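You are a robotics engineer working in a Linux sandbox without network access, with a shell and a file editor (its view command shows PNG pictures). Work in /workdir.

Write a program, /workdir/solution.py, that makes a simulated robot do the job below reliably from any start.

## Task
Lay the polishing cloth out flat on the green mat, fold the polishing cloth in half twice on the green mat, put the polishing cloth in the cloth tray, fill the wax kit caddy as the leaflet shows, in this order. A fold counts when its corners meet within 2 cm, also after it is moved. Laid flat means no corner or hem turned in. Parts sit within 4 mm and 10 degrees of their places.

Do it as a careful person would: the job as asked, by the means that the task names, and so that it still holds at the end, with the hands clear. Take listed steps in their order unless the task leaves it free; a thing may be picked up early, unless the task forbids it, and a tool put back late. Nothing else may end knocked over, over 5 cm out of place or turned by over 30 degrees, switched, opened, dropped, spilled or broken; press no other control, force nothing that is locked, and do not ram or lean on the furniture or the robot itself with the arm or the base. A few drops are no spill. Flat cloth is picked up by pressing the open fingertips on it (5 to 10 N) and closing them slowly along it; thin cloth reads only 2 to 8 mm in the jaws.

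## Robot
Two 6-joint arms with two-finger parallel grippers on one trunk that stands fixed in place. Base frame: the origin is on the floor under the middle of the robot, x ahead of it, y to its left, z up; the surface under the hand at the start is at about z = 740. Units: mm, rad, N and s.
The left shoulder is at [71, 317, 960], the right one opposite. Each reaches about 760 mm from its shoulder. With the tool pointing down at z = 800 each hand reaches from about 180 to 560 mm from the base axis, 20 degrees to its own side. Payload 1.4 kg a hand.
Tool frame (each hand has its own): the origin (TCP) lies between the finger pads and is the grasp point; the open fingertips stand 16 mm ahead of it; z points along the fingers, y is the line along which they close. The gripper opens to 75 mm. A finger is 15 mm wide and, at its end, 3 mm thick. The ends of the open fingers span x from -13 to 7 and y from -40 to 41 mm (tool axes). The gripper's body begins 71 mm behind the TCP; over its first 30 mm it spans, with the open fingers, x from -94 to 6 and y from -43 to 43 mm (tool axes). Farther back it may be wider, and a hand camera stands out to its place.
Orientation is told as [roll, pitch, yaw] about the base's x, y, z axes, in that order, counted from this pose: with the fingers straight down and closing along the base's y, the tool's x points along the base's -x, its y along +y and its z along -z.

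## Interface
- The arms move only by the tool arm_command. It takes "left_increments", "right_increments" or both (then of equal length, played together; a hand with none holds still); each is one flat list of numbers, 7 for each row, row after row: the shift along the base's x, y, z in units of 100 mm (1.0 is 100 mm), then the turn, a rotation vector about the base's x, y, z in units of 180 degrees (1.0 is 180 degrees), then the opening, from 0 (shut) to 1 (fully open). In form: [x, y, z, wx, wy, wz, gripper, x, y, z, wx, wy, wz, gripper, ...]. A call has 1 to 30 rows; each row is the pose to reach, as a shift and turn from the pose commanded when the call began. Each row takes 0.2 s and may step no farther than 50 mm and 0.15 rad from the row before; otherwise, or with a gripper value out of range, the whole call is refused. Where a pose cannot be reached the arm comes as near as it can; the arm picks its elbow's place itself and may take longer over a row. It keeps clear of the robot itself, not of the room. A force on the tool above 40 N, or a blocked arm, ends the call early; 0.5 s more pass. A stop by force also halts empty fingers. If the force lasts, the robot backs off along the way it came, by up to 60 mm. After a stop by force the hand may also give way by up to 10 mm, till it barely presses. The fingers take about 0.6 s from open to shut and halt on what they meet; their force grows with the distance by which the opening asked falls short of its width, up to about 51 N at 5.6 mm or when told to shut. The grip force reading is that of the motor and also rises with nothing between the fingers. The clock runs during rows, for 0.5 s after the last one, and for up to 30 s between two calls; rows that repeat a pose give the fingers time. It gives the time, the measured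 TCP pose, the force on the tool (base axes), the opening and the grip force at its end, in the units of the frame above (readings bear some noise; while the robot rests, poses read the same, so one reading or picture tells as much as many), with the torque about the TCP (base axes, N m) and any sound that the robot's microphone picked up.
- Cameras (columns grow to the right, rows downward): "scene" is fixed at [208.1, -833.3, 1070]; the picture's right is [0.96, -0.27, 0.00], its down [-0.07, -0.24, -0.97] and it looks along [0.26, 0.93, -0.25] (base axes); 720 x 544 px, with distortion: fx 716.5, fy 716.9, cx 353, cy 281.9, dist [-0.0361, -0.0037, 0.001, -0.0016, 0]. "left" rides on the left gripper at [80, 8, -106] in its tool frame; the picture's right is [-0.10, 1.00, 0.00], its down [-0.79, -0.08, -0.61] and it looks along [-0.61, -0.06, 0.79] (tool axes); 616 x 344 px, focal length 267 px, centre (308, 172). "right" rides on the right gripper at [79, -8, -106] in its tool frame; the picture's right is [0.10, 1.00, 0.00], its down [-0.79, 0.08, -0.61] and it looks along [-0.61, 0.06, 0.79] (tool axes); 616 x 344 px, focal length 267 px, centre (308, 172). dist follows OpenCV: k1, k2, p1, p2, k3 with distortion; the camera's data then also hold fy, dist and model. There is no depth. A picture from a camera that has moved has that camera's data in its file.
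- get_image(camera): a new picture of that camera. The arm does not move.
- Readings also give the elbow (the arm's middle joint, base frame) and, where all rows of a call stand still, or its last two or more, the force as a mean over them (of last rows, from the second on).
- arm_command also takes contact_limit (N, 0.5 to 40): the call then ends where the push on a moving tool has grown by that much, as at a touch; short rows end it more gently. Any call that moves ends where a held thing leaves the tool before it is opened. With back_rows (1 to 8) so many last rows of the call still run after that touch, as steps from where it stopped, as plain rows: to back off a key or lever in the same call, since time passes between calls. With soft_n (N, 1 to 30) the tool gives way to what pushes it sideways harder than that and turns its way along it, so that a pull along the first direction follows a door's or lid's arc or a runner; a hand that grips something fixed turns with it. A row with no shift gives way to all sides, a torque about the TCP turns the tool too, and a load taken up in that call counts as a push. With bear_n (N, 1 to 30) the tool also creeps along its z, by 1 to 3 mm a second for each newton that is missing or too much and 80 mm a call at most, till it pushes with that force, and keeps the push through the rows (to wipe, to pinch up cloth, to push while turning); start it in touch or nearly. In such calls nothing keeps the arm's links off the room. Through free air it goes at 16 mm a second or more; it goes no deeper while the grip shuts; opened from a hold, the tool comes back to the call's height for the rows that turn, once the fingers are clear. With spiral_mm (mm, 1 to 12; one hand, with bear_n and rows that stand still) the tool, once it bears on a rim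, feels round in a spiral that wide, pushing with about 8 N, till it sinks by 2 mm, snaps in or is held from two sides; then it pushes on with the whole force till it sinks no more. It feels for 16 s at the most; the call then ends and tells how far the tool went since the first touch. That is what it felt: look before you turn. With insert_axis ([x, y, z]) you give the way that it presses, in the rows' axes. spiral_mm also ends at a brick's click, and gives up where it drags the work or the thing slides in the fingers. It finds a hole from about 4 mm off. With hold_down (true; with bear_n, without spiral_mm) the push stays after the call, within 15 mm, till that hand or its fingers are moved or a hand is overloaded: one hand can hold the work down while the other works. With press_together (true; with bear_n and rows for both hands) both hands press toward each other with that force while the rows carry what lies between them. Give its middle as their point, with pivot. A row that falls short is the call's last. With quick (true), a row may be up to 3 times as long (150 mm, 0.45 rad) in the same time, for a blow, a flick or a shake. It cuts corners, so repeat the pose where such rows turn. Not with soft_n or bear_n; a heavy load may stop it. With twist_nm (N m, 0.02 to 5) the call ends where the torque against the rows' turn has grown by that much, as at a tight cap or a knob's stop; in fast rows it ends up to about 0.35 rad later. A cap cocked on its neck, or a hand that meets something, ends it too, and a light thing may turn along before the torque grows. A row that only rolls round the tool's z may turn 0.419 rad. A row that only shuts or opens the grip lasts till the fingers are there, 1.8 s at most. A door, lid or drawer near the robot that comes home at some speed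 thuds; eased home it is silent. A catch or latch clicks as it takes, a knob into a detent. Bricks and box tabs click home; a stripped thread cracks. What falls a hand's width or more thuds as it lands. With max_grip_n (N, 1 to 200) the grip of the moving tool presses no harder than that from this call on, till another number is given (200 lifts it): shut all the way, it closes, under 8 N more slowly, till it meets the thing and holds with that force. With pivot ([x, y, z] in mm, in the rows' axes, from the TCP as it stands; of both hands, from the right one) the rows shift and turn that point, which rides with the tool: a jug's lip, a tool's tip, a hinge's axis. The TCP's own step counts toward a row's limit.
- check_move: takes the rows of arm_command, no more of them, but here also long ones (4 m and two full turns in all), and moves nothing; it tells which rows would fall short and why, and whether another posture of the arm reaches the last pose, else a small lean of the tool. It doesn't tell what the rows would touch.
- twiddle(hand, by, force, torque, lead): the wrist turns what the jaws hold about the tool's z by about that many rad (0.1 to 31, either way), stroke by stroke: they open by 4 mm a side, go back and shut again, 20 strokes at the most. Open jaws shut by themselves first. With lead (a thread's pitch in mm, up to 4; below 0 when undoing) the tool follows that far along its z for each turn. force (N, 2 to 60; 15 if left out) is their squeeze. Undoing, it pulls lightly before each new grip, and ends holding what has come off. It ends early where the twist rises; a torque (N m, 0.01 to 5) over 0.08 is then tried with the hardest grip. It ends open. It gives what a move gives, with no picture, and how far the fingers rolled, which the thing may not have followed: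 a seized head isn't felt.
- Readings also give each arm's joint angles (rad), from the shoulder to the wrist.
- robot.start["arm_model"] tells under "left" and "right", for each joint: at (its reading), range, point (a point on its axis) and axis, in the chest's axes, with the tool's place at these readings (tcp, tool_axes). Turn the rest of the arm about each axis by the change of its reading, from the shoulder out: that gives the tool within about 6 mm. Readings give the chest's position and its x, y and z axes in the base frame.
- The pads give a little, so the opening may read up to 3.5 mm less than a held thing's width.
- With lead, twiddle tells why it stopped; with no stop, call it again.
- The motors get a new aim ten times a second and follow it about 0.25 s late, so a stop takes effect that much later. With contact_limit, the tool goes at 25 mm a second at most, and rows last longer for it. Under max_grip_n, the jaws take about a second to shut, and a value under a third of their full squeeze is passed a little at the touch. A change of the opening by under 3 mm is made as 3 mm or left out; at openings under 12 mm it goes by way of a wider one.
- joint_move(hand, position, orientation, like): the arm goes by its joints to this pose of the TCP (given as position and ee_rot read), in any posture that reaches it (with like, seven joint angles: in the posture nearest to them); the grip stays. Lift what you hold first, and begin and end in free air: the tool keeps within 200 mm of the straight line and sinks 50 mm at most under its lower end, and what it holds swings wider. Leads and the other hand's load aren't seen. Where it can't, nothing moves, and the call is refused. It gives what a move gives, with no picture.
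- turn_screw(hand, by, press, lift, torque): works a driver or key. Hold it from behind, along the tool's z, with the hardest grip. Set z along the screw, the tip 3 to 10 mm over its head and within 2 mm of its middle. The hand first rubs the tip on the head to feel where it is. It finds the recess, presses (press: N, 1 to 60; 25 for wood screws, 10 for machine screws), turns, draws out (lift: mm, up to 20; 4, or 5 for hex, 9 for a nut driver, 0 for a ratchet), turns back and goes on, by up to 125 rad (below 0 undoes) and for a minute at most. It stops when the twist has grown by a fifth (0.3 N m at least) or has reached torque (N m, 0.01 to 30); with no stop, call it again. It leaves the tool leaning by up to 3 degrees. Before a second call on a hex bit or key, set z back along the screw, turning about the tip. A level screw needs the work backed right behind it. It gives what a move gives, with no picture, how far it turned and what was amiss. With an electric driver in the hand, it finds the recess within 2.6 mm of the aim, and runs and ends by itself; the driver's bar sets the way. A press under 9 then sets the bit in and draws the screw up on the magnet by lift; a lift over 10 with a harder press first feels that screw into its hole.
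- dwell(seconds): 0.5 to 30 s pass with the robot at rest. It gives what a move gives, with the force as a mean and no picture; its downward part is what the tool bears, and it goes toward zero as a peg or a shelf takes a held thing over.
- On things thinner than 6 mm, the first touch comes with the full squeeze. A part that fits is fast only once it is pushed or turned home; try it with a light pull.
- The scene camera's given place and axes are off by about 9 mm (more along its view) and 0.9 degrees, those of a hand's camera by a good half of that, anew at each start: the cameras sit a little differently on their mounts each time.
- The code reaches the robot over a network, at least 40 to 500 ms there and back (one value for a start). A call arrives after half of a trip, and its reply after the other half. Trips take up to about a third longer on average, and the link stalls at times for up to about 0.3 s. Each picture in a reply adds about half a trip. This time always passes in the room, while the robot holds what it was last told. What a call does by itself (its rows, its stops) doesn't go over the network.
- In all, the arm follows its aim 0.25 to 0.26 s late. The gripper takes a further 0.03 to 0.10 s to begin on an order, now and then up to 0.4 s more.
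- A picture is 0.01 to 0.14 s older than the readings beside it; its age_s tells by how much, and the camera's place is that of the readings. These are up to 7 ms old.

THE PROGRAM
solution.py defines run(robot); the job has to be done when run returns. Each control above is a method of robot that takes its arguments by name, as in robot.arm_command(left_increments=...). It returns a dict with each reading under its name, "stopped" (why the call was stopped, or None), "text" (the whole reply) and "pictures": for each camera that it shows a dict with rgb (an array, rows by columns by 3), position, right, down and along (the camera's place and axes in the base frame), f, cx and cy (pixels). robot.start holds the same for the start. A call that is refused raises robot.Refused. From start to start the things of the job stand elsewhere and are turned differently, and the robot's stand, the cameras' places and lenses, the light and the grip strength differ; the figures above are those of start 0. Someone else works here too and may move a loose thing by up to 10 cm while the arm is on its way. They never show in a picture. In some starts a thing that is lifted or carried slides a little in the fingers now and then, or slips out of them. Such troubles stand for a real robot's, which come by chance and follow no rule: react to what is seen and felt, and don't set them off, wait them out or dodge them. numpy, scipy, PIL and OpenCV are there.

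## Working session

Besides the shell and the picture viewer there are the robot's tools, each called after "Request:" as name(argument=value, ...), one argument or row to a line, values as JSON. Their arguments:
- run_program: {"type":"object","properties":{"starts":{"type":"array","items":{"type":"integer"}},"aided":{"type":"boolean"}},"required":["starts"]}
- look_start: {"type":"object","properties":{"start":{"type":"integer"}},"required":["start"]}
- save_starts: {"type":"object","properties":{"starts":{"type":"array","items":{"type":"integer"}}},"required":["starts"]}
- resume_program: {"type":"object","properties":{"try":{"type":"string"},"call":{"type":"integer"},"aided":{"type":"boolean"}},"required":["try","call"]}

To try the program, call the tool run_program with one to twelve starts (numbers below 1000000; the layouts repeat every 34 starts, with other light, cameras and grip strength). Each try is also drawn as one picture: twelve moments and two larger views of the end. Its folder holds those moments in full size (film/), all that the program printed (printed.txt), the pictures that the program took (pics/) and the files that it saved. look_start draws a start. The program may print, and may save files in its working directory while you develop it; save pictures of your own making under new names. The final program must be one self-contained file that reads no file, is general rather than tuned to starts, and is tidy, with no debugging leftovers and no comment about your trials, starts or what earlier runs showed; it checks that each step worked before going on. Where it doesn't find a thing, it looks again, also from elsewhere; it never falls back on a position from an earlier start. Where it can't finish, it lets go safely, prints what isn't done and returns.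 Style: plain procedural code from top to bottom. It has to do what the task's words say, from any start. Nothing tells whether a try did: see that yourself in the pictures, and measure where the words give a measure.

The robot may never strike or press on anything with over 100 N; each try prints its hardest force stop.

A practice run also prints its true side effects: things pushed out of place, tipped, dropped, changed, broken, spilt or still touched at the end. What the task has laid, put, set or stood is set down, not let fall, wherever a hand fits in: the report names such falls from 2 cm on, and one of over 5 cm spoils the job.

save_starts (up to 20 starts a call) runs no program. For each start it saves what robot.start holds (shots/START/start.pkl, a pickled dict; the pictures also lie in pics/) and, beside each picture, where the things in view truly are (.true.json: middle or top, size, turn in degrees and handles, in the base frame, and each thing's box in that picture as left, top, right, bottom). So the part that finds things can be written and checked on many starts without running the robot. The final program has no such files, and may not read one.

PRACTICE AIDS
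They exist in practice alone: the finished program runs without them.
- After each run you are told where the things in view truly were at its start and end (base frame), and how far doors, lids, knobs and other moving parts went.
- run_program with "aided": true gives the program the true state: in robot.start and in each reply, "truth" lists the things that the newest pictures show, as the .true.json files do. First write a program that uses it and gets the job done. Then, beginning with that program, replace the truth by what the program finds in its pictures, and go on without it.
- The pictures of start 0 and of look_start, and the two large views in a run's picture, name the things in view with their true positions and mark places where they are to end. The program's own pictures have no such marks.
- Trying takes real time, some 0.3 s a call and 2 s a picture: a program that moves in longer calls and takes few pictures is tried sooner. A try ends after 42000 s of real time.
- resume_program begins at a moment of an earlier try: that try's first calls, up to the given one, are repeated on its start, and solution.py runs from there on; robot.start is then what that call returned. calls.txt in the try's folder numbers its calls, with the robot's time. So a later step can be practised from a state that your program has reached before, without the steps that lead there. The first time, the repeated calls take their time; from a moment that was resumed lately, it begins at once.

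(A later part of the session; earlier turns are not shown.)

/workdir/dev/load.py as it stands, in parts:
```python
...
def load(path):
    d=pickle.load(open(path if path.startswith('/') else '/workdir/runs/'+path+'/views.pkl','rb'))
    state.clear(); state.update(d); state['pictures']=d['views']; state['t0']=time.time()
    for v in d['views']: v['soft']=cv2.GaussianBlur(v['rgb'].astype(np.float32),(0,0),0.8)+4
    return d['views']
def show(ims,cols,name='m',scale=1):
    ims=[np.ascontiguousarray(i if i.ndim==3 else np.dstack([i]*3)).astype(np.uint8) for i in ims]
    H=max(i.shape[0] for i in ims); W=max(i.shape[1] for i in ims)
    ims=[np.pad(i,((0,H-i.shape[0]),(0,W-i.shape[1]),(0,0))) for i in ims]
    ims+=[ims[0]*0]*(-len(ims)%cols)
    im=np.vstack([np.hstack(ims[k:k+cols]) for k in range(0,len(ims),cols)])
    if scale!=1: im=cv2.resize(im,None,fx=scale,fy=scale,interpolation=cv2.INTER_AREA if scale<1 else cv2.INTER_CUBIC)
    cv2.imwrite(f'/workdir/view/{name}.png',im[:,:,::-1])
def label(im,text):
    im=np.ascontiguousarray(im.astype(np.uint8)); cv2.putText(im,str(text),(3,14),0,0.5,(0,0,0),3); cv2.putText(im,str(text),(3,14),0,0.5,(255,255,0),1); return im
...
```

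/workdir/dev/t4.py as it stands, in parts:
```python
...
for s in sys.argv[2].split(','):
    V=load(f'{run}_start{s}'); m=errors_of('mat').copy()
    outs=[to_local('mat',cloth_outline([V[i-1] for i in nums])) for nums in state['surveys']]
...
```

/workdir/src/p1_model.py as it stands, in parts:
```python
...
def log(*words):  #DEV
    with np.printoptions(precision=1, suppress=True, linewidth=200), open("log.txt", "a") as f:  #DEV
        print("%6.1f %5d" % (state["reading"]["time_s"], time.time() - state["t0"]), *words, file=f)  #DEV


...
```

View /workdir/view/m2.png

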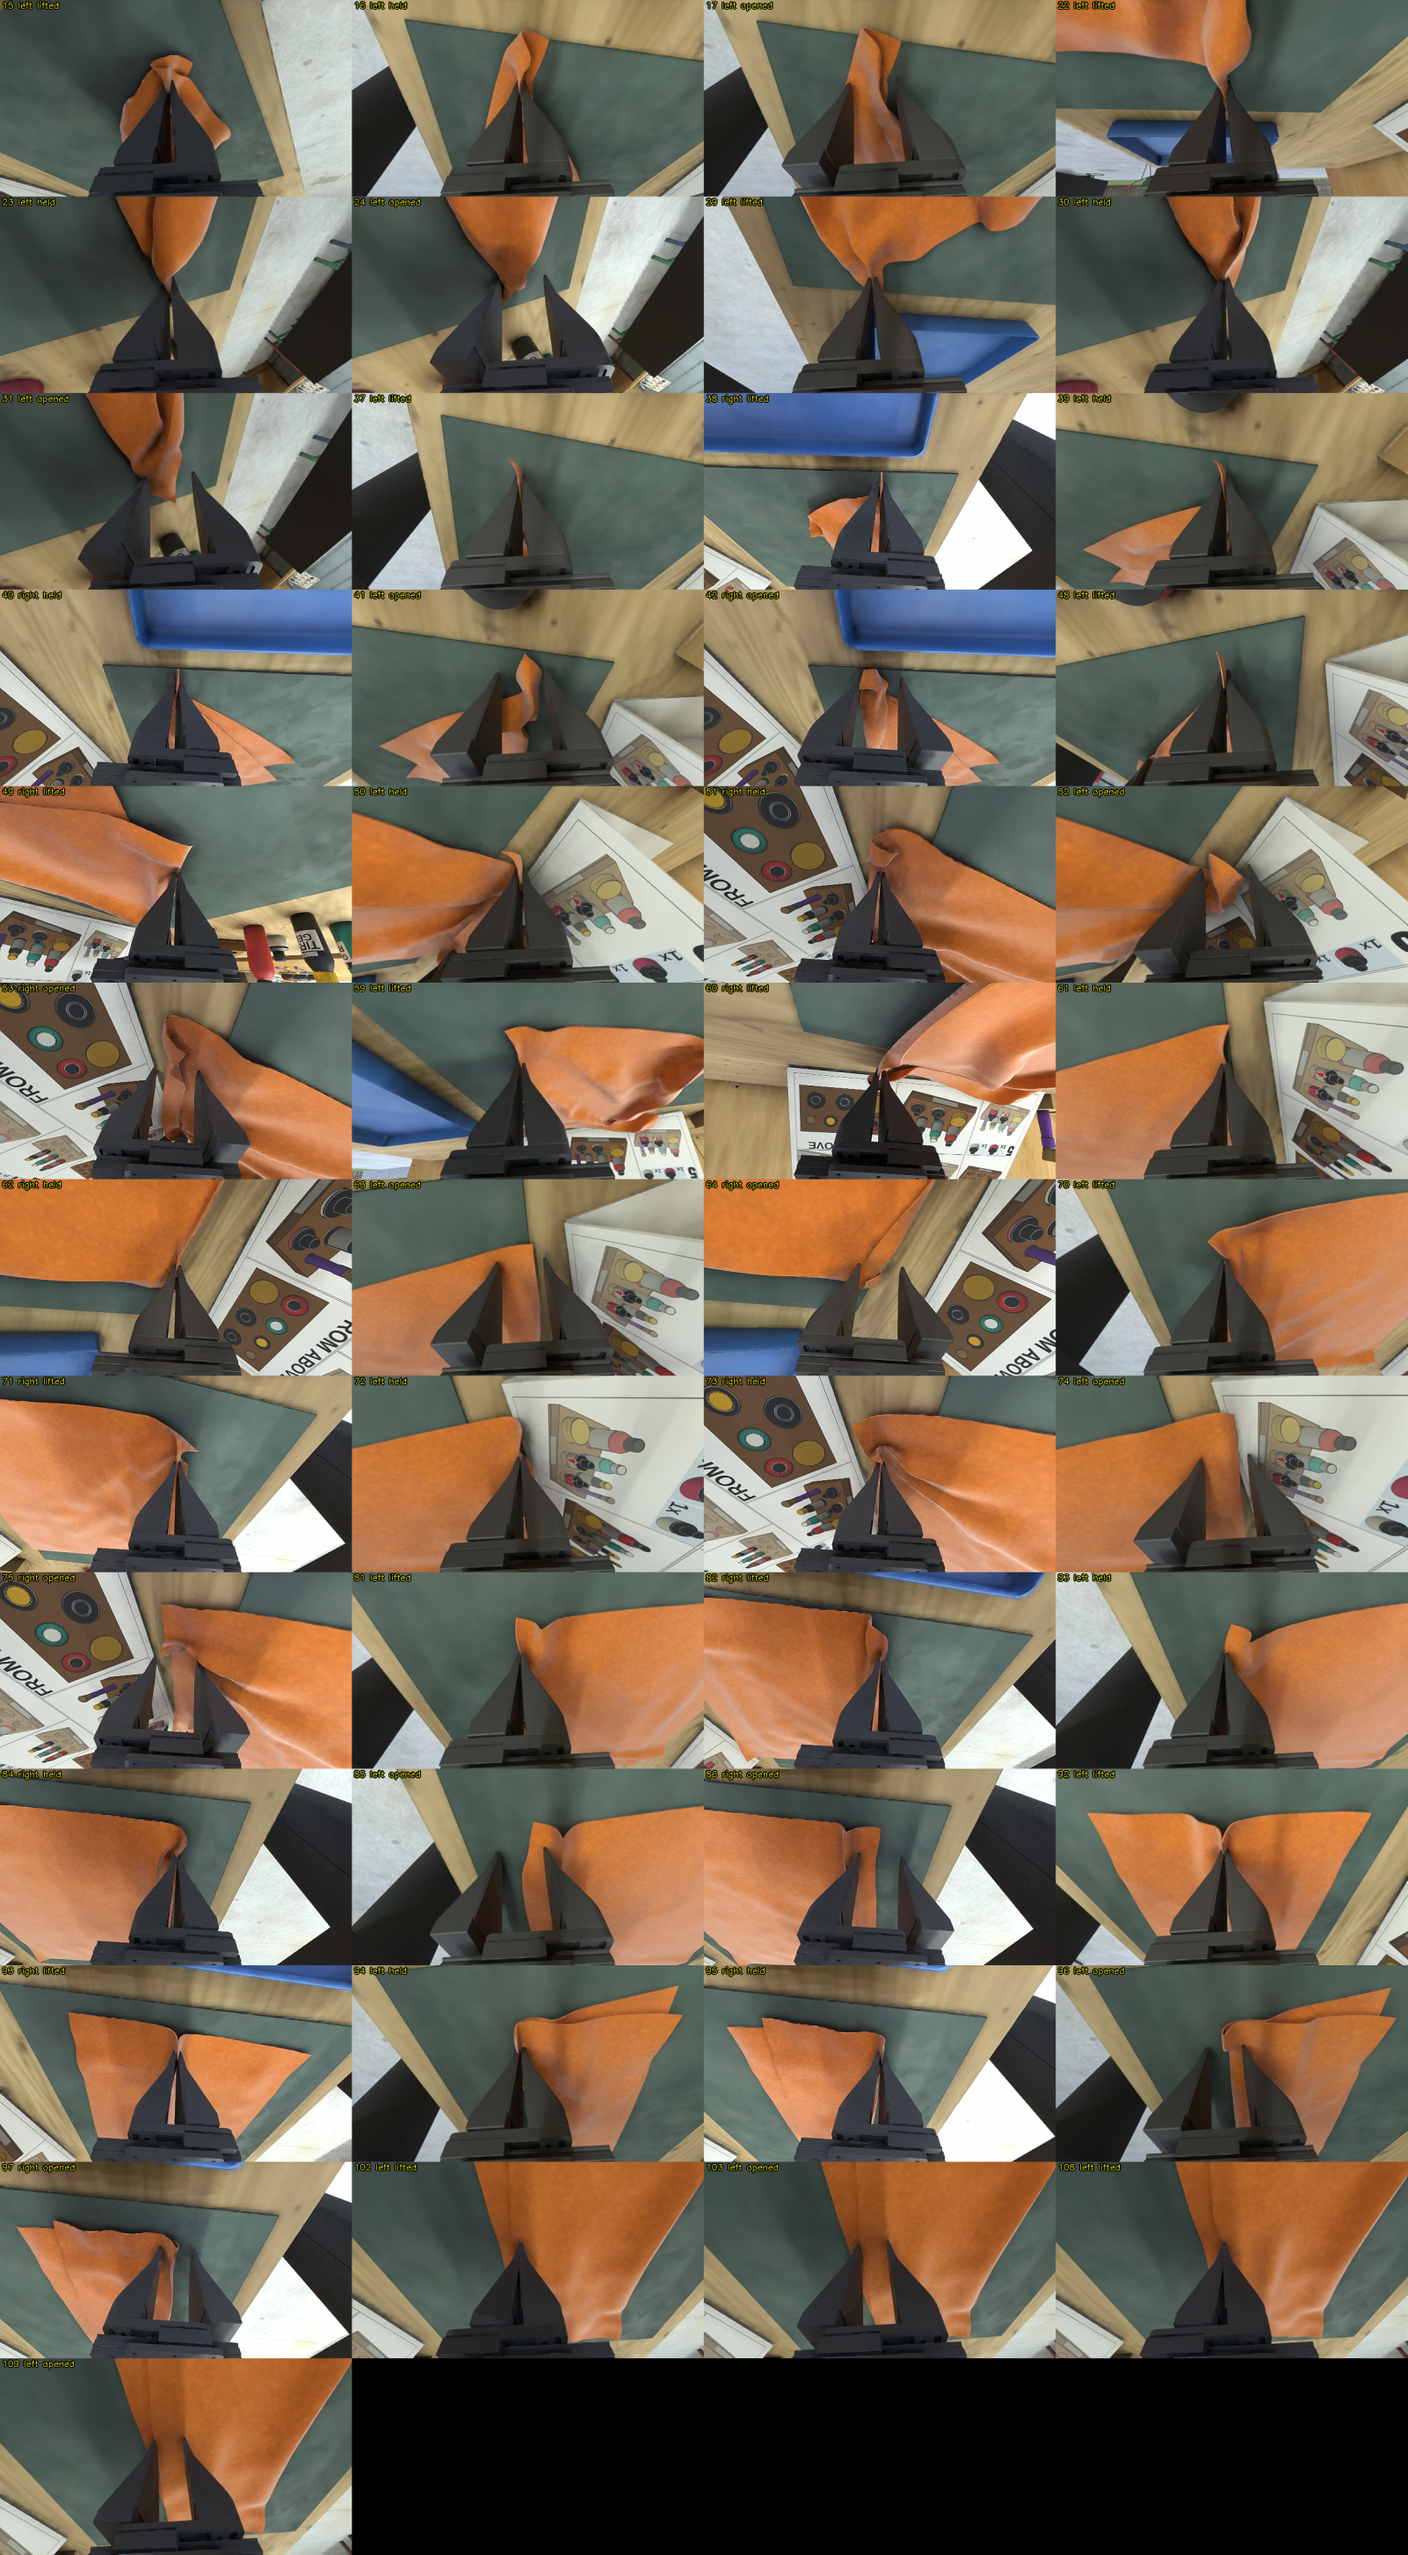

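```bash
cd /workdir/dev; cat > v9.py <<'EOF'
# python3 v9.py RUN starts kind tags : crops round the fingertips for each pinch of a kind
from load import *
import re,ast
run=sys.argv[1]; kind=sys.argv[3]; tags=sys.argv[4].split(',')
ims=[]
for s in sys.argv[2].split(','):
    V=load(f'{run}_start{s}'); lines=open(f'/workdir/runs/{run}_start{s}/log.txt').read().splitlines()
    last=0
    for l in lines:
        m=re.search(r'picture (\d+)',l)
        if m: last=int(m.group(1))
        if 'PINCHED' in l:
            for hand,w,k,yaw,tilt in ast.literal_eval(l[l.index('['):]):
                if k!=kind: continue
                for tag in tags:
                    c=[v for v in V if v.get('tag')==tag and v['hand']==hand and (last-4<v['number']<=last if tag in('pinch','lifted') else last<v['number']<=last+4)]
                    im=c[-1]['rgb'][40:250,188:428].copy() if c else np.zeros((210,240,3))
                    ims.append(label(im,f'{s}/{last} {hand[0]} w{w} t{tilt}' if tag==tags[0] else tag))
show(ims,int(sys.argv[5]) if len(sys.argv)>5 else 8,'m',float(sys.argv[6]) if len(sys.argv)>6 else 0.9)
EOF
python3 v9.py 017 0,1,2,4,5,12 hem pinch,lifted 10 0.8
```

```text
(no output)
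```

View /workdir/view/m.png

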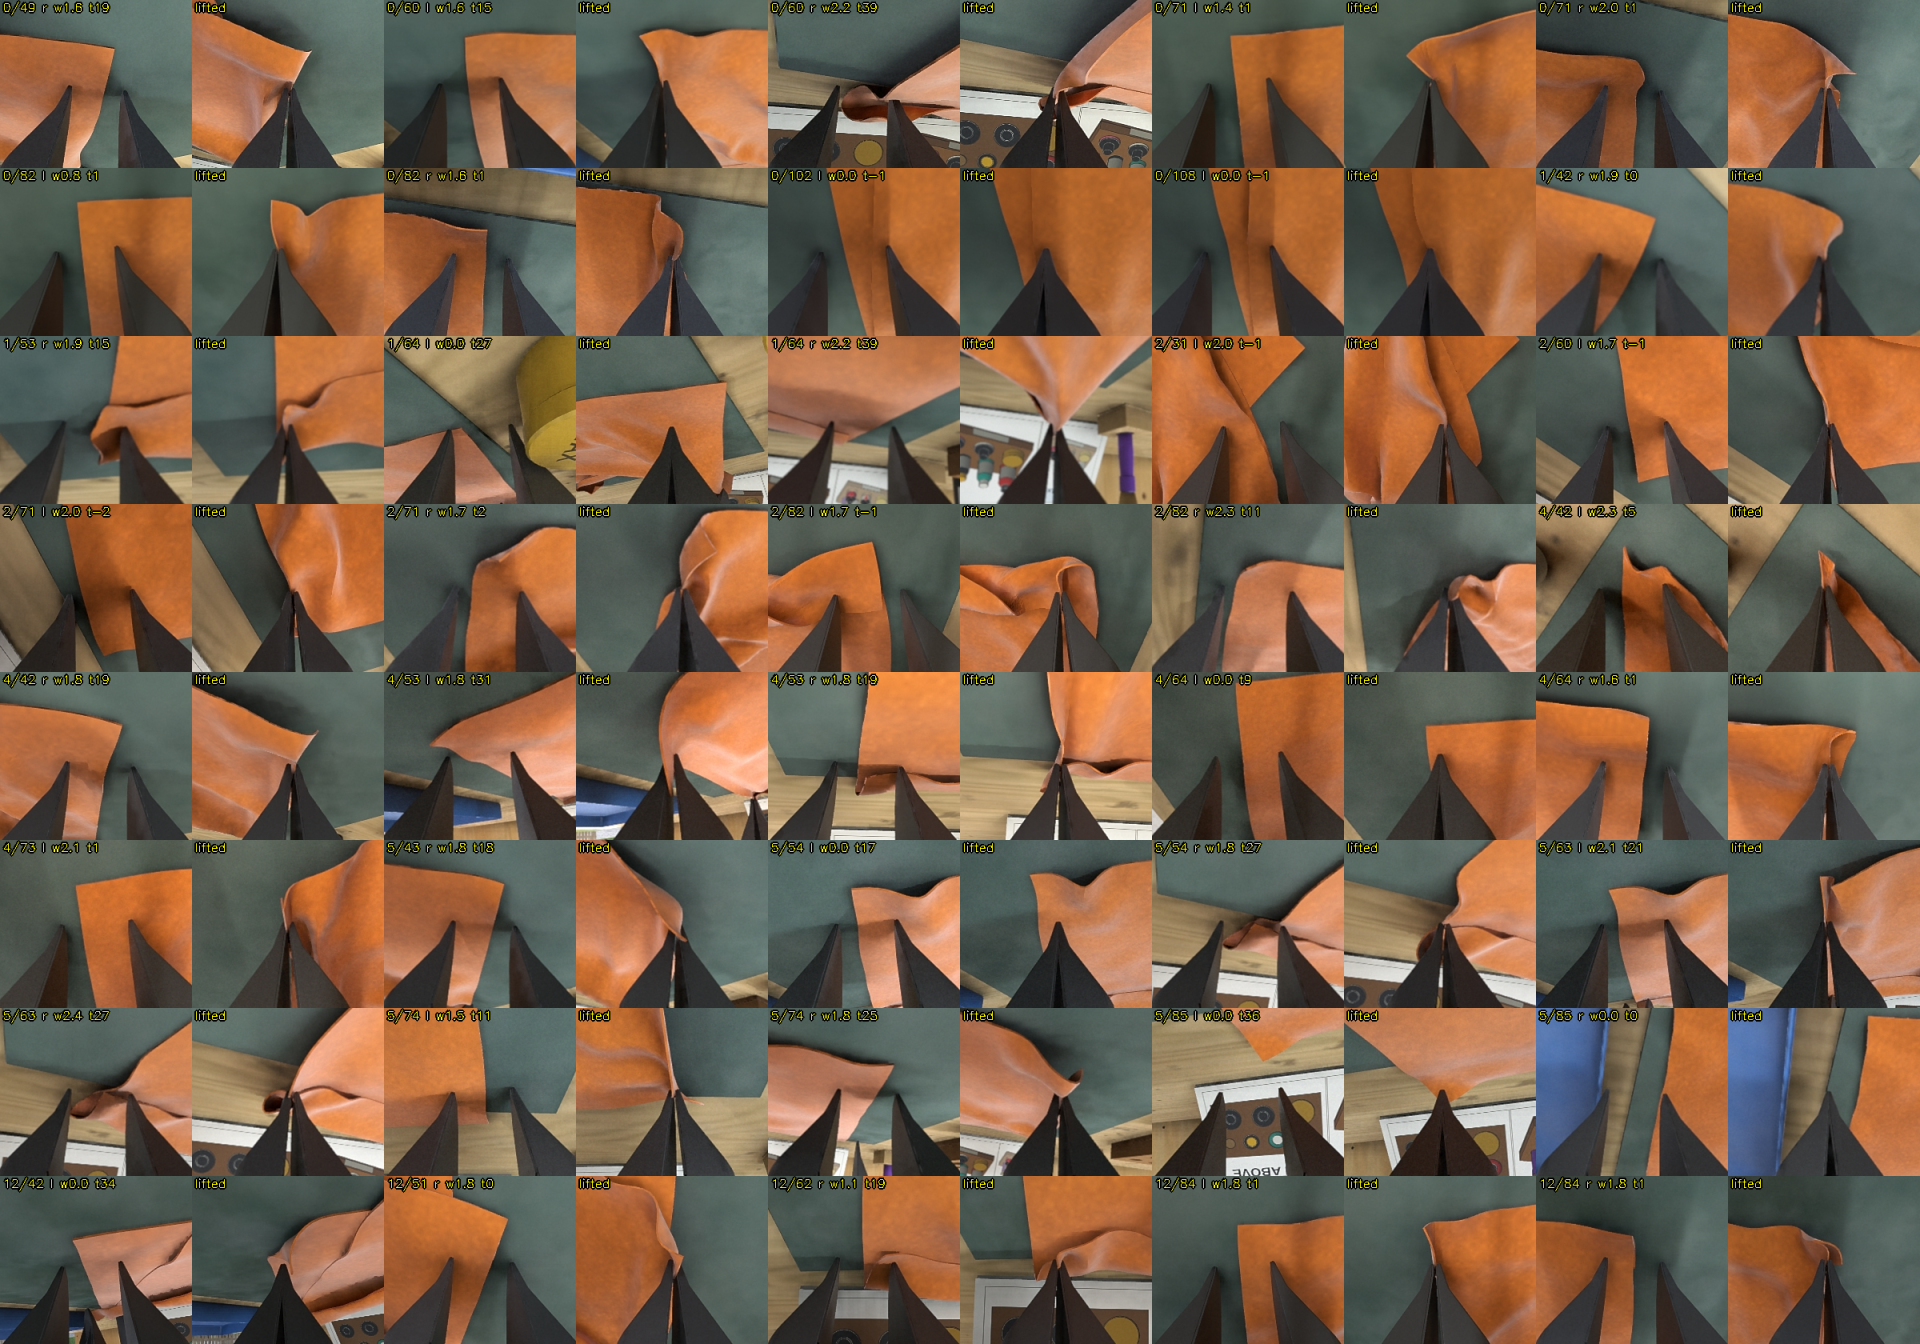

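```bash
cd /workdir; awk '$1>=360 && $1<=404' runs/017_start0/log.txt | grep -v -E "mat points|picture" | cut -c1-230; echo; awk '$1>=353 && $1<=374' runs/017_start5/log.txt | grep -v -E "mat points|picture" | cut -c1-230; grep -h "TEXT" runs/017_start*/log.txt | cut -c1-330 | sed 's/^ *[0-9.]* *[0-9]* *//' | cut -c1-110 | sort | uniq -c | sort -rn | head -20
```

```text
 360.7  2151   left 12 rows to [370.3 189.3 991. ] off [-1.  -0.8 -2.6] F [1.7, -1.7, 2.1] w 75.0  
 360.7  2154 TRUTH survey [[-64, 148, 1], [-46, -204, 12], [244, -162, -2], [224, 148, 15]] open 0.95 top 21.0 sides [353. 293. 311. 288.] diag [437. 444.]
 360.7  2154 rectangle [[-69.0, 148.0], [-55.0, -210.0], [246.0, -198.0], [231.0, 160.0]] sides [358.  301.1] missing [ 6.7 10.7 36.5 12.9] area 0.917
 360.7  2154 tips [(240, -151, 126, 4.1), (230, 147, 94, 1.6), (-62, 147, 93, 1.4), (-45, -205, 100, 2.9)]
 360.7  2156 ACT hem 360.0 [array([-63.2, 112.2]), array([ -49.1, -170. ])] {'left': np.float64(146.80739107499375), 'right': np.float64(-146.46447339981466)} [(7.1, 0.9), (1.8, 1.6)]
 360.7  2156 lay last sign -1 side -1.0 [0. 0. 0. 0. 0. 0. 0.] [np.int64(15), np.int64(0)]
 366.2  2167   left 11 rows to [390.4 212.  806.5] off [ 1.4 -1.6 -0.7] F [0.4, -0.2, 2.0] w 36.0  
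 370.9  2178   right 21 rows to [403.9 -70.2 806.5] off [ 1.8 -0.7  2.9] F [-0.4, -1.2, 0.2] w 35.8  
 371.9  2180   right 2 rows to [403.9 -70.2 775.5] off [ 0.3 -0.2  0.9] F [0.8, 0.5, 2.5] w 35.8  
 371.9  2180   left 2 rows to [390.4 212.  775.5] off [ 0.7 -1.2 -0.6] F [0.5, -0.3, 2.4] w 36.0  
 373.3  2189   right 4 rows to [403.9 -70.2 761.5] off [-1.1 -1.5 -0.6] F [-3.1, -3.1, 9.4] w 35.8  
 373.3  2189   left 4 rows to [390.4 212.  761.5] off [-0.4 -1.3  0.4] F [-1.5, 0.1, 11.0] w 35.8  
 376.2  2219   right 11 rows to [421.9 -69.4 761.5] off [-15.   -1.5  -0.3] F [-6.2, -2.3, 8.7] w 1.6  
 376.2  2219   left 11 rows to [408.4 212.8 761.5] off [-11.8  -0.1   0.9] F [-5.7, -0.3, 10.9] w 4.4  
 377.9  2234   right 3 rows to [421.9 -69.4 786.5] off [-1.3  1.1 -5.7] F [-0.5, 0.1, -1.5] w 1.6  
 377.9  2234   left 3 rows to [408.4 212.8 786.5] off [-0.7 -1.7 -3.5] F [0.1, -1.3, -2.9] w 0.8  
 377.9  2236 PINCHED [('left', 0.8, 'hem', -87, 1), ('right', 1.6, 'hem', -267, 1)]
 381.9  2268   right 15 rows to [ 684.6  -57.4 1072. ] off [-0.5 -0.1  1. ] F [-9.7, -3.9, -1.3] w 1.6  
 381.9  2268   left 15 rows to [ 685.2  235.9 1072. ] off [-3.9 -2.7  7.1] F [6.9, -1.2, 3.6] w 0.8  
 381.9  2270 TRUTH hanging [[226, 156, 310], [259, -156, 329], [297, -163, 39], [237, 167, 43]] open 0.13 top 330.0 sides [314. 293. 335. 267.] diag [425. 432.]
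 387.3  2317   right 23 rows to [321.6 -56.6 764. ] off [5.1 6.8 4.5] F [-2.8, -2.5, 2.5] w 1.6  
 387.3  2317   left 23 rows to [322.1 236.7 764. ] off [ 6.8 -3.1  3.2] F [-0.8, 1.6, 6.3] w 0.8  
 387.3  2319 TRUTH held [[-115, 164, 1], [-129, -178, 21], [150, -187, 1], [153, 167, 11]] open 0.96 top 21.0 sides [343. 280. 354. 268.] diag [440. 446.]
 389.3  2337   right 3 rows to [321.6 -56.6 764. ] off [2.1 4.8 0.9] F [-1.7, -2.8, 1.5] w 40.4  
 389.3  2337   left 3 rows to [322.1 236.7 764. ] off [ 0.2 -1.2 -1.1] F [1.2, -0.5, 4.0] w 39.8  
 390.9  2347   right 4 rows to [321.5 -56.7 839. ] off [-1.3  0.6 -4.9] F [0.8, -0.9, -2.3] w 40.4  
 390.9  2347   left 4 rows to [322.1 236.7 839. ] off [-0.8 -1.7 -3.1] F [-0.5, 0.4, -1.7] w 39.8  
 390.9  2347 GIVEUP the cloth would not lie flat
 395.5  2357   right 20 rows to [ 240.8 -475.4 1061.5] off [ 1.5 -0.9 -2.2] F [0.1, 2.3, -3.4] w 40.4  
 397.9  2362   left 8 rows to [ 396.9   41.  1051. ] off [-1.1  0.2  0.6] F [-4.4, 6.2, -3.1] w 74.8  
 400.1  2368   left 7 rows to [ 417.4  154.2 1071.8] off [ 0.5 -3.3 -4.4] F [0.2, -0.8, -0.2] w 74.8  
 403.3  2376   left 12 rows to [370.4 189.3 991. ] off [ 0.1 -1.6 -1.4] F [2.8, -1.1, 2.0] w 74.8  
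 403.3  2377 rectangle [[-137.0, 164.0], [-131.0, -197.0], [165.0, -191.0], [159.0, 170.0]] sides [361.5 296. ] missing [18.9 14.  16.4  3. ] area 0.939
 403.3  2378 TRUTH survey [[-117, 167, 1], [-125, -186, 1], [150, -187, 1], [153, 167, 11]] open 0.97 top 19.0 sides [353. 275. 354. 270.] diag [443. 449.]
 403.3  2378 ACT fold [0. 0. 0. 0. 0. 0. 0.]

 353.1  2036   left 16 rows to [ 372.8   26.3 1015.3] off [ 4.2  1.3 -1.8] F [-2.1, 4.6, -3.9] w 75.0  
 353.1  2038 TRUTH survey [[196, 141, -2], [-138, 98, 4], [-115, -194, 2], [228, -136, 16]] open 0.98 top 19.0 sides [337. 293. 348. 279.] diag [457. 435.]
 353.1  2038 rectangle [[197.0, 149.0], [-158.0, 102.0], [-117.0, -197.0], [238.0, -149.0]] sides [358.1 301.4] missing [14.  20.4  4.7  9.9] area 0.937
 353.1  2038 tips [(235, -139, 92, 1.5), (192, 136, 107, 1.8), (-137, 100, 85, 3.4), (-113, -194, 92, 3.0)]
 353.1  2042 ACT hem 360.0 [array([ 200.9, -148.1]), array([ -77.1, -186.5])] {'left': np.float64(146.67722155008204), 'right': np.float64(-145.46760273233562)} [(2.5, 1.3), (4.5, 1.7), (9.9, 3.6), (6.0, 4.9), (9.8, 6.2)]
 353.1  2042 lay last sign 1 side 1.0 [40. 30.  0.  0.  0.  0.  0.] [np.float64(0.0), np.int64(15)]
 361.2  2058   left 16 rows to [584.4 -48.9 806.3] off [ 2.  -2.1  9.2] F [-9.4, 6.5, 0.0] w 38.1  
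 364.2  2064   right 13 rows to [310.7 -84.6 806.5] off [ 24.7 -36.4  26. ] F [-0.9, 0.0, 2.3] w 36.9  [('right hand out of reach, approached as far as the arm can', 'row 12 (row 12: the arm would meet the other arm; short by 9.0 
 364.2  2064   TEXT ['right hand out of reach, approached as far as the arm can: row 12 (row 12: the arm would meet the other arm; short by 9.0 mm and 0.017 rad)']
 365.0  2066   right 5 rows to [310.7 -84.6 775.5] off [ 21.3 -35.1  49.2] F [-0.2, -0.5, 0.7] w 36.9  [('left hand out of reach, approached as far as the arm can', 'row 1 (row 1: the arm would meet the other arm; short by 13.0 mm
 365.0  2066   left 5 rows to [584.4 -48.9 775.2] off [ 1.9 -1.7 31.5] F [2.3, -1.6, 0.7] w 38.1  [('left hand out of reach, approached as far as the arm can', 'row 1 (row 1: the arm would meet the other arm; short by 13.0 mm and 
 365.0  2066   TEXT ['left hand out of reach, approached as far as the arm can: row 1 (row 1: the arm would meet the other arm; short by 13.0 mm and 0.017 rad)', 'right hand out of reach, approached as far as the arm can: row 1 (r
 365.7  2068   right 4 rows to [310.7 -84.6 761.5] off [ 21.2 -34.9  63.2] F [-0.3, -0.5, 0.1] w 36.9 stopped in row 1 (left hand): the arm was blocked (arm near the other arm); the commanded pose is now the measured one [('left h
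 365.7  2068   left 4 rows to [584.4 -48.9 761.2] off [ 2.8 -0.  44.7] F [-0.5, 1.2, 0.2] w 38.1 stopped in row 1 (left hand): the arm was blocked (arm near the other arm); the commanded pose is now the measured one [('left hand o
 365.7  2068   TEXT ['left hand out of reach, approached as far as the arm can: row 1 (row 1: the arm would meet the other arm; short by 21.0 mm and 0.017 rad)', 'right hand out of reach, approached as far as the arm can: row 1 (r
 366.7  2072   right 13 rows to [307.9 -65.8 761.5] off [ 22.8 -53.2  55.4] F [1.3, -0.5, 1.7] w 33.0  [('left hand out of reach, approached as far as the arm can', 'row 1 (row 1: the arm would meet the other arm; short by 32.0 mm
 366.7  2072   left 13 rows to [586.6 -30.  761.2] off [ -3.  -19.2  41.7] F [-1.8, 1.0, -0.1] w 33.9  [('left hand out of reach, approached as far as the arm can', 'row 1 (row 1: the arm would meet the other arm; short by 32.0 mm
 366.7  2072   TEXT ['left hand out of reach, approached as far as the arm can: row 1 (row 1: the arm would meet the other arm; short by 32.0 mm and 0.087 rad)', 'stops so far: 1']
 367.5  2074   right 12 rows to [307.9 -65.8 761.5] off [ 19.2 -52.   42.9] F [0.2, -0.9, 1.8] w 28.8  [('left hand out of reach, approached as far as the arm can', 'row 1 (row 1: the arm would meet the other arm; short by 30.0 mm
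 367.5  2074   left 12 rows to [586.6 -30.  761.2] off [ -3.5 -18.9  42. ] F [2.1, -2.8, 0.3] w 30.0  [('left hand out of reach, approached as far as the arm can', 'row 1 (row 1: the arm would meet the other arm; short by 30.0 mm 
 367.5  2074   TEXT ['left hand out of reach, approached as far as the arm can: row 1 (row 1: the arm would meet the other arm; short by 30.0 mm and 0.087 rad)', 'stops so far: 1']
 368.8  2077   right 11 rows to [307.9 -65.8 761.5] off [ 18.6 -48.9  32.9] F [0.3, -0.4, 1.4] w 24.9  [('left hand out of reach, approached as far as the arm can', 'row 1 (row 1: the arm would meet the other arm; short by 36.0 mm
 368.8  2077   left 11 rows to [586.6 -30.  761.2] off [ -5.8 -17.   37.8] F [-2.5, 1.5, 1.2] w 26.1  [('left hand out of reach, approached as far as the arm can', 'row 1 (row 1: the arm would meet the other arm; short by 36.0 mm 
 368.8  2077   TEXT ['left hand out of reach, approached as far as the arm can: row 1 (row 1: the arm would meet the other arm; short by 36.0 mm and 0.087 rad)', 'stops so far: 1']
 370.0  2080   right 4 rows to [307.9 -65.8 786.5] off [ 18.6 -48.9   7.2] F [1.0, -0.5, 1.6] w 0.0  [('right hand out of reach, approached as far as the arm can', 'row 1 (row 1: the arm would meet the other arm; short by 32.0 mm 
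 370.0  2080   left 4 rows to [586.6 -30.  786.2] off [ -6.5  -8.1 -13.5] F [2.3, -2.9, 0.1] w 0.0  [('right hand out of reach, approached as far as the arm can', 'row 1 (row 1: the arm would meet the other arm; short by 32.0 mm a
 370.0  2080   TEXT ['right hand out of reach, approached as far as the arm can: row 1 (row 1: the arm would meet the other arm; short by 32.0 mm and 0.035 rad)', 'stops so far: 1']
 370.0  2082 PINCHED [('left', 0.0, 'hem', -6, 36), ('right', 0.0, 'hem', 8, 0)]
 372.0  2086   right 3 rows to [ 325.9 -113.8  793.6] off [-1.2  0.  -1.8] F [-0.8, -1.1, 1.2] w 39.9  
 372.0  2086   left 3 rows to [581. -37. 773.] off [ 0.4  0.2 -2. ] F [3.6, -2.8, -0.5] w 39.9  
 373.6  2091   right 4 rows to [ 325.8 -113.8  868.6] off [-2.6 -4.2 -7.5] F [0.5, 0.7, -2.8] w 39.9  
 373.6  2091   left 4 rows to [581. -37. 848.] off [ 0.3  0.3 -6.6] F [0.4, -1.1, -1.2] w 39.9  
 373.6  2091 GIVEUP the cloth would not lie flat
     11 TEXT ['left hand out of reach, approached as far as the arm can: row 1 (row 1: the arm would meet the other ar
      5 TEXT ['stopped in row 4 (left hand): the held thing left the tool; the commanded pose is now the measured one'
      5 TEXT ['stopped in row 3 (right hand): the held thing left the tool; the commanded pose is now the measured one
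      4 TEXT ['right hand out of reach, approached as far as the arm can: row 1 (row 1: the arm would meet the other a
      3 TEXT ['left hand out of reach, approached as far as the arm can: row 25 (row 25: the arm would meet the other 
      3 TEXT ["right hand out of reach, approached as far as the arm can: row 1 (row 1: the arm would meet the robot's
      2 TEXT ['stops so far: 1, the hardest at 40 N', 'stopped in row 3 (right hand): the held thing left the tool; th
      2 TEXT ['stopped in row 3 (left hand): the held thing left the tool; the commanded pose is now the measured one'
      2 TEXT ['left hand out of reach, approached as far as the arm can: row 4 (row 4: the arm would meet the other ar
      2 TEXT ['left hand out of reach, approached as far as the arm can: row 3 (row 3: the arm would meet the other ar
      1 TEXT ['stops so far: 4, the hardest at 40 N', 'stopped in row 4 (left hand): the held thing left the tool; the
      1 TEXT ['stops so far: 4, the hardest at 40 N', 'stopped in row 22 (right hand): the held thing left the tool; t
      1 TEXT ['stops so far: 4, the hardest at 40 N', 'stopped in row 2 (right hand): the force on the tool passed its
      1 TEXT ['stops so far: 3, the hardest at 40 N', 'stopped in row 3 (right hand): the held thing left the tool; th
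      1 TEXT ['stops so far: 1, the hardest at 40 N', 'stopped in row 5 (right hand): the held thing left the tool; th
      1 TEXT ['stops so far: 1, the hardest at 40 N', 'stopped in row 4 (right hand): the force on the tool passed its
      1 TEXT ['stops so far: 1, the hardest at 40 N', 'stopped in row 3 (left hand): the force on the tool passed its 
      1 TEXT ['stops so far: 1', 'stopped in row 8 (left hand): the held thing left the tool; the commanded pose is no
      1 TEXT ['stops so far: 1', 'stopped in row 6 (right hand): the held thing left the tool; the commanded pose is n
      1 TEXT ['stopped in row 9 (right hand): the held thing left the tool; the commanded pose is now the measured one
```

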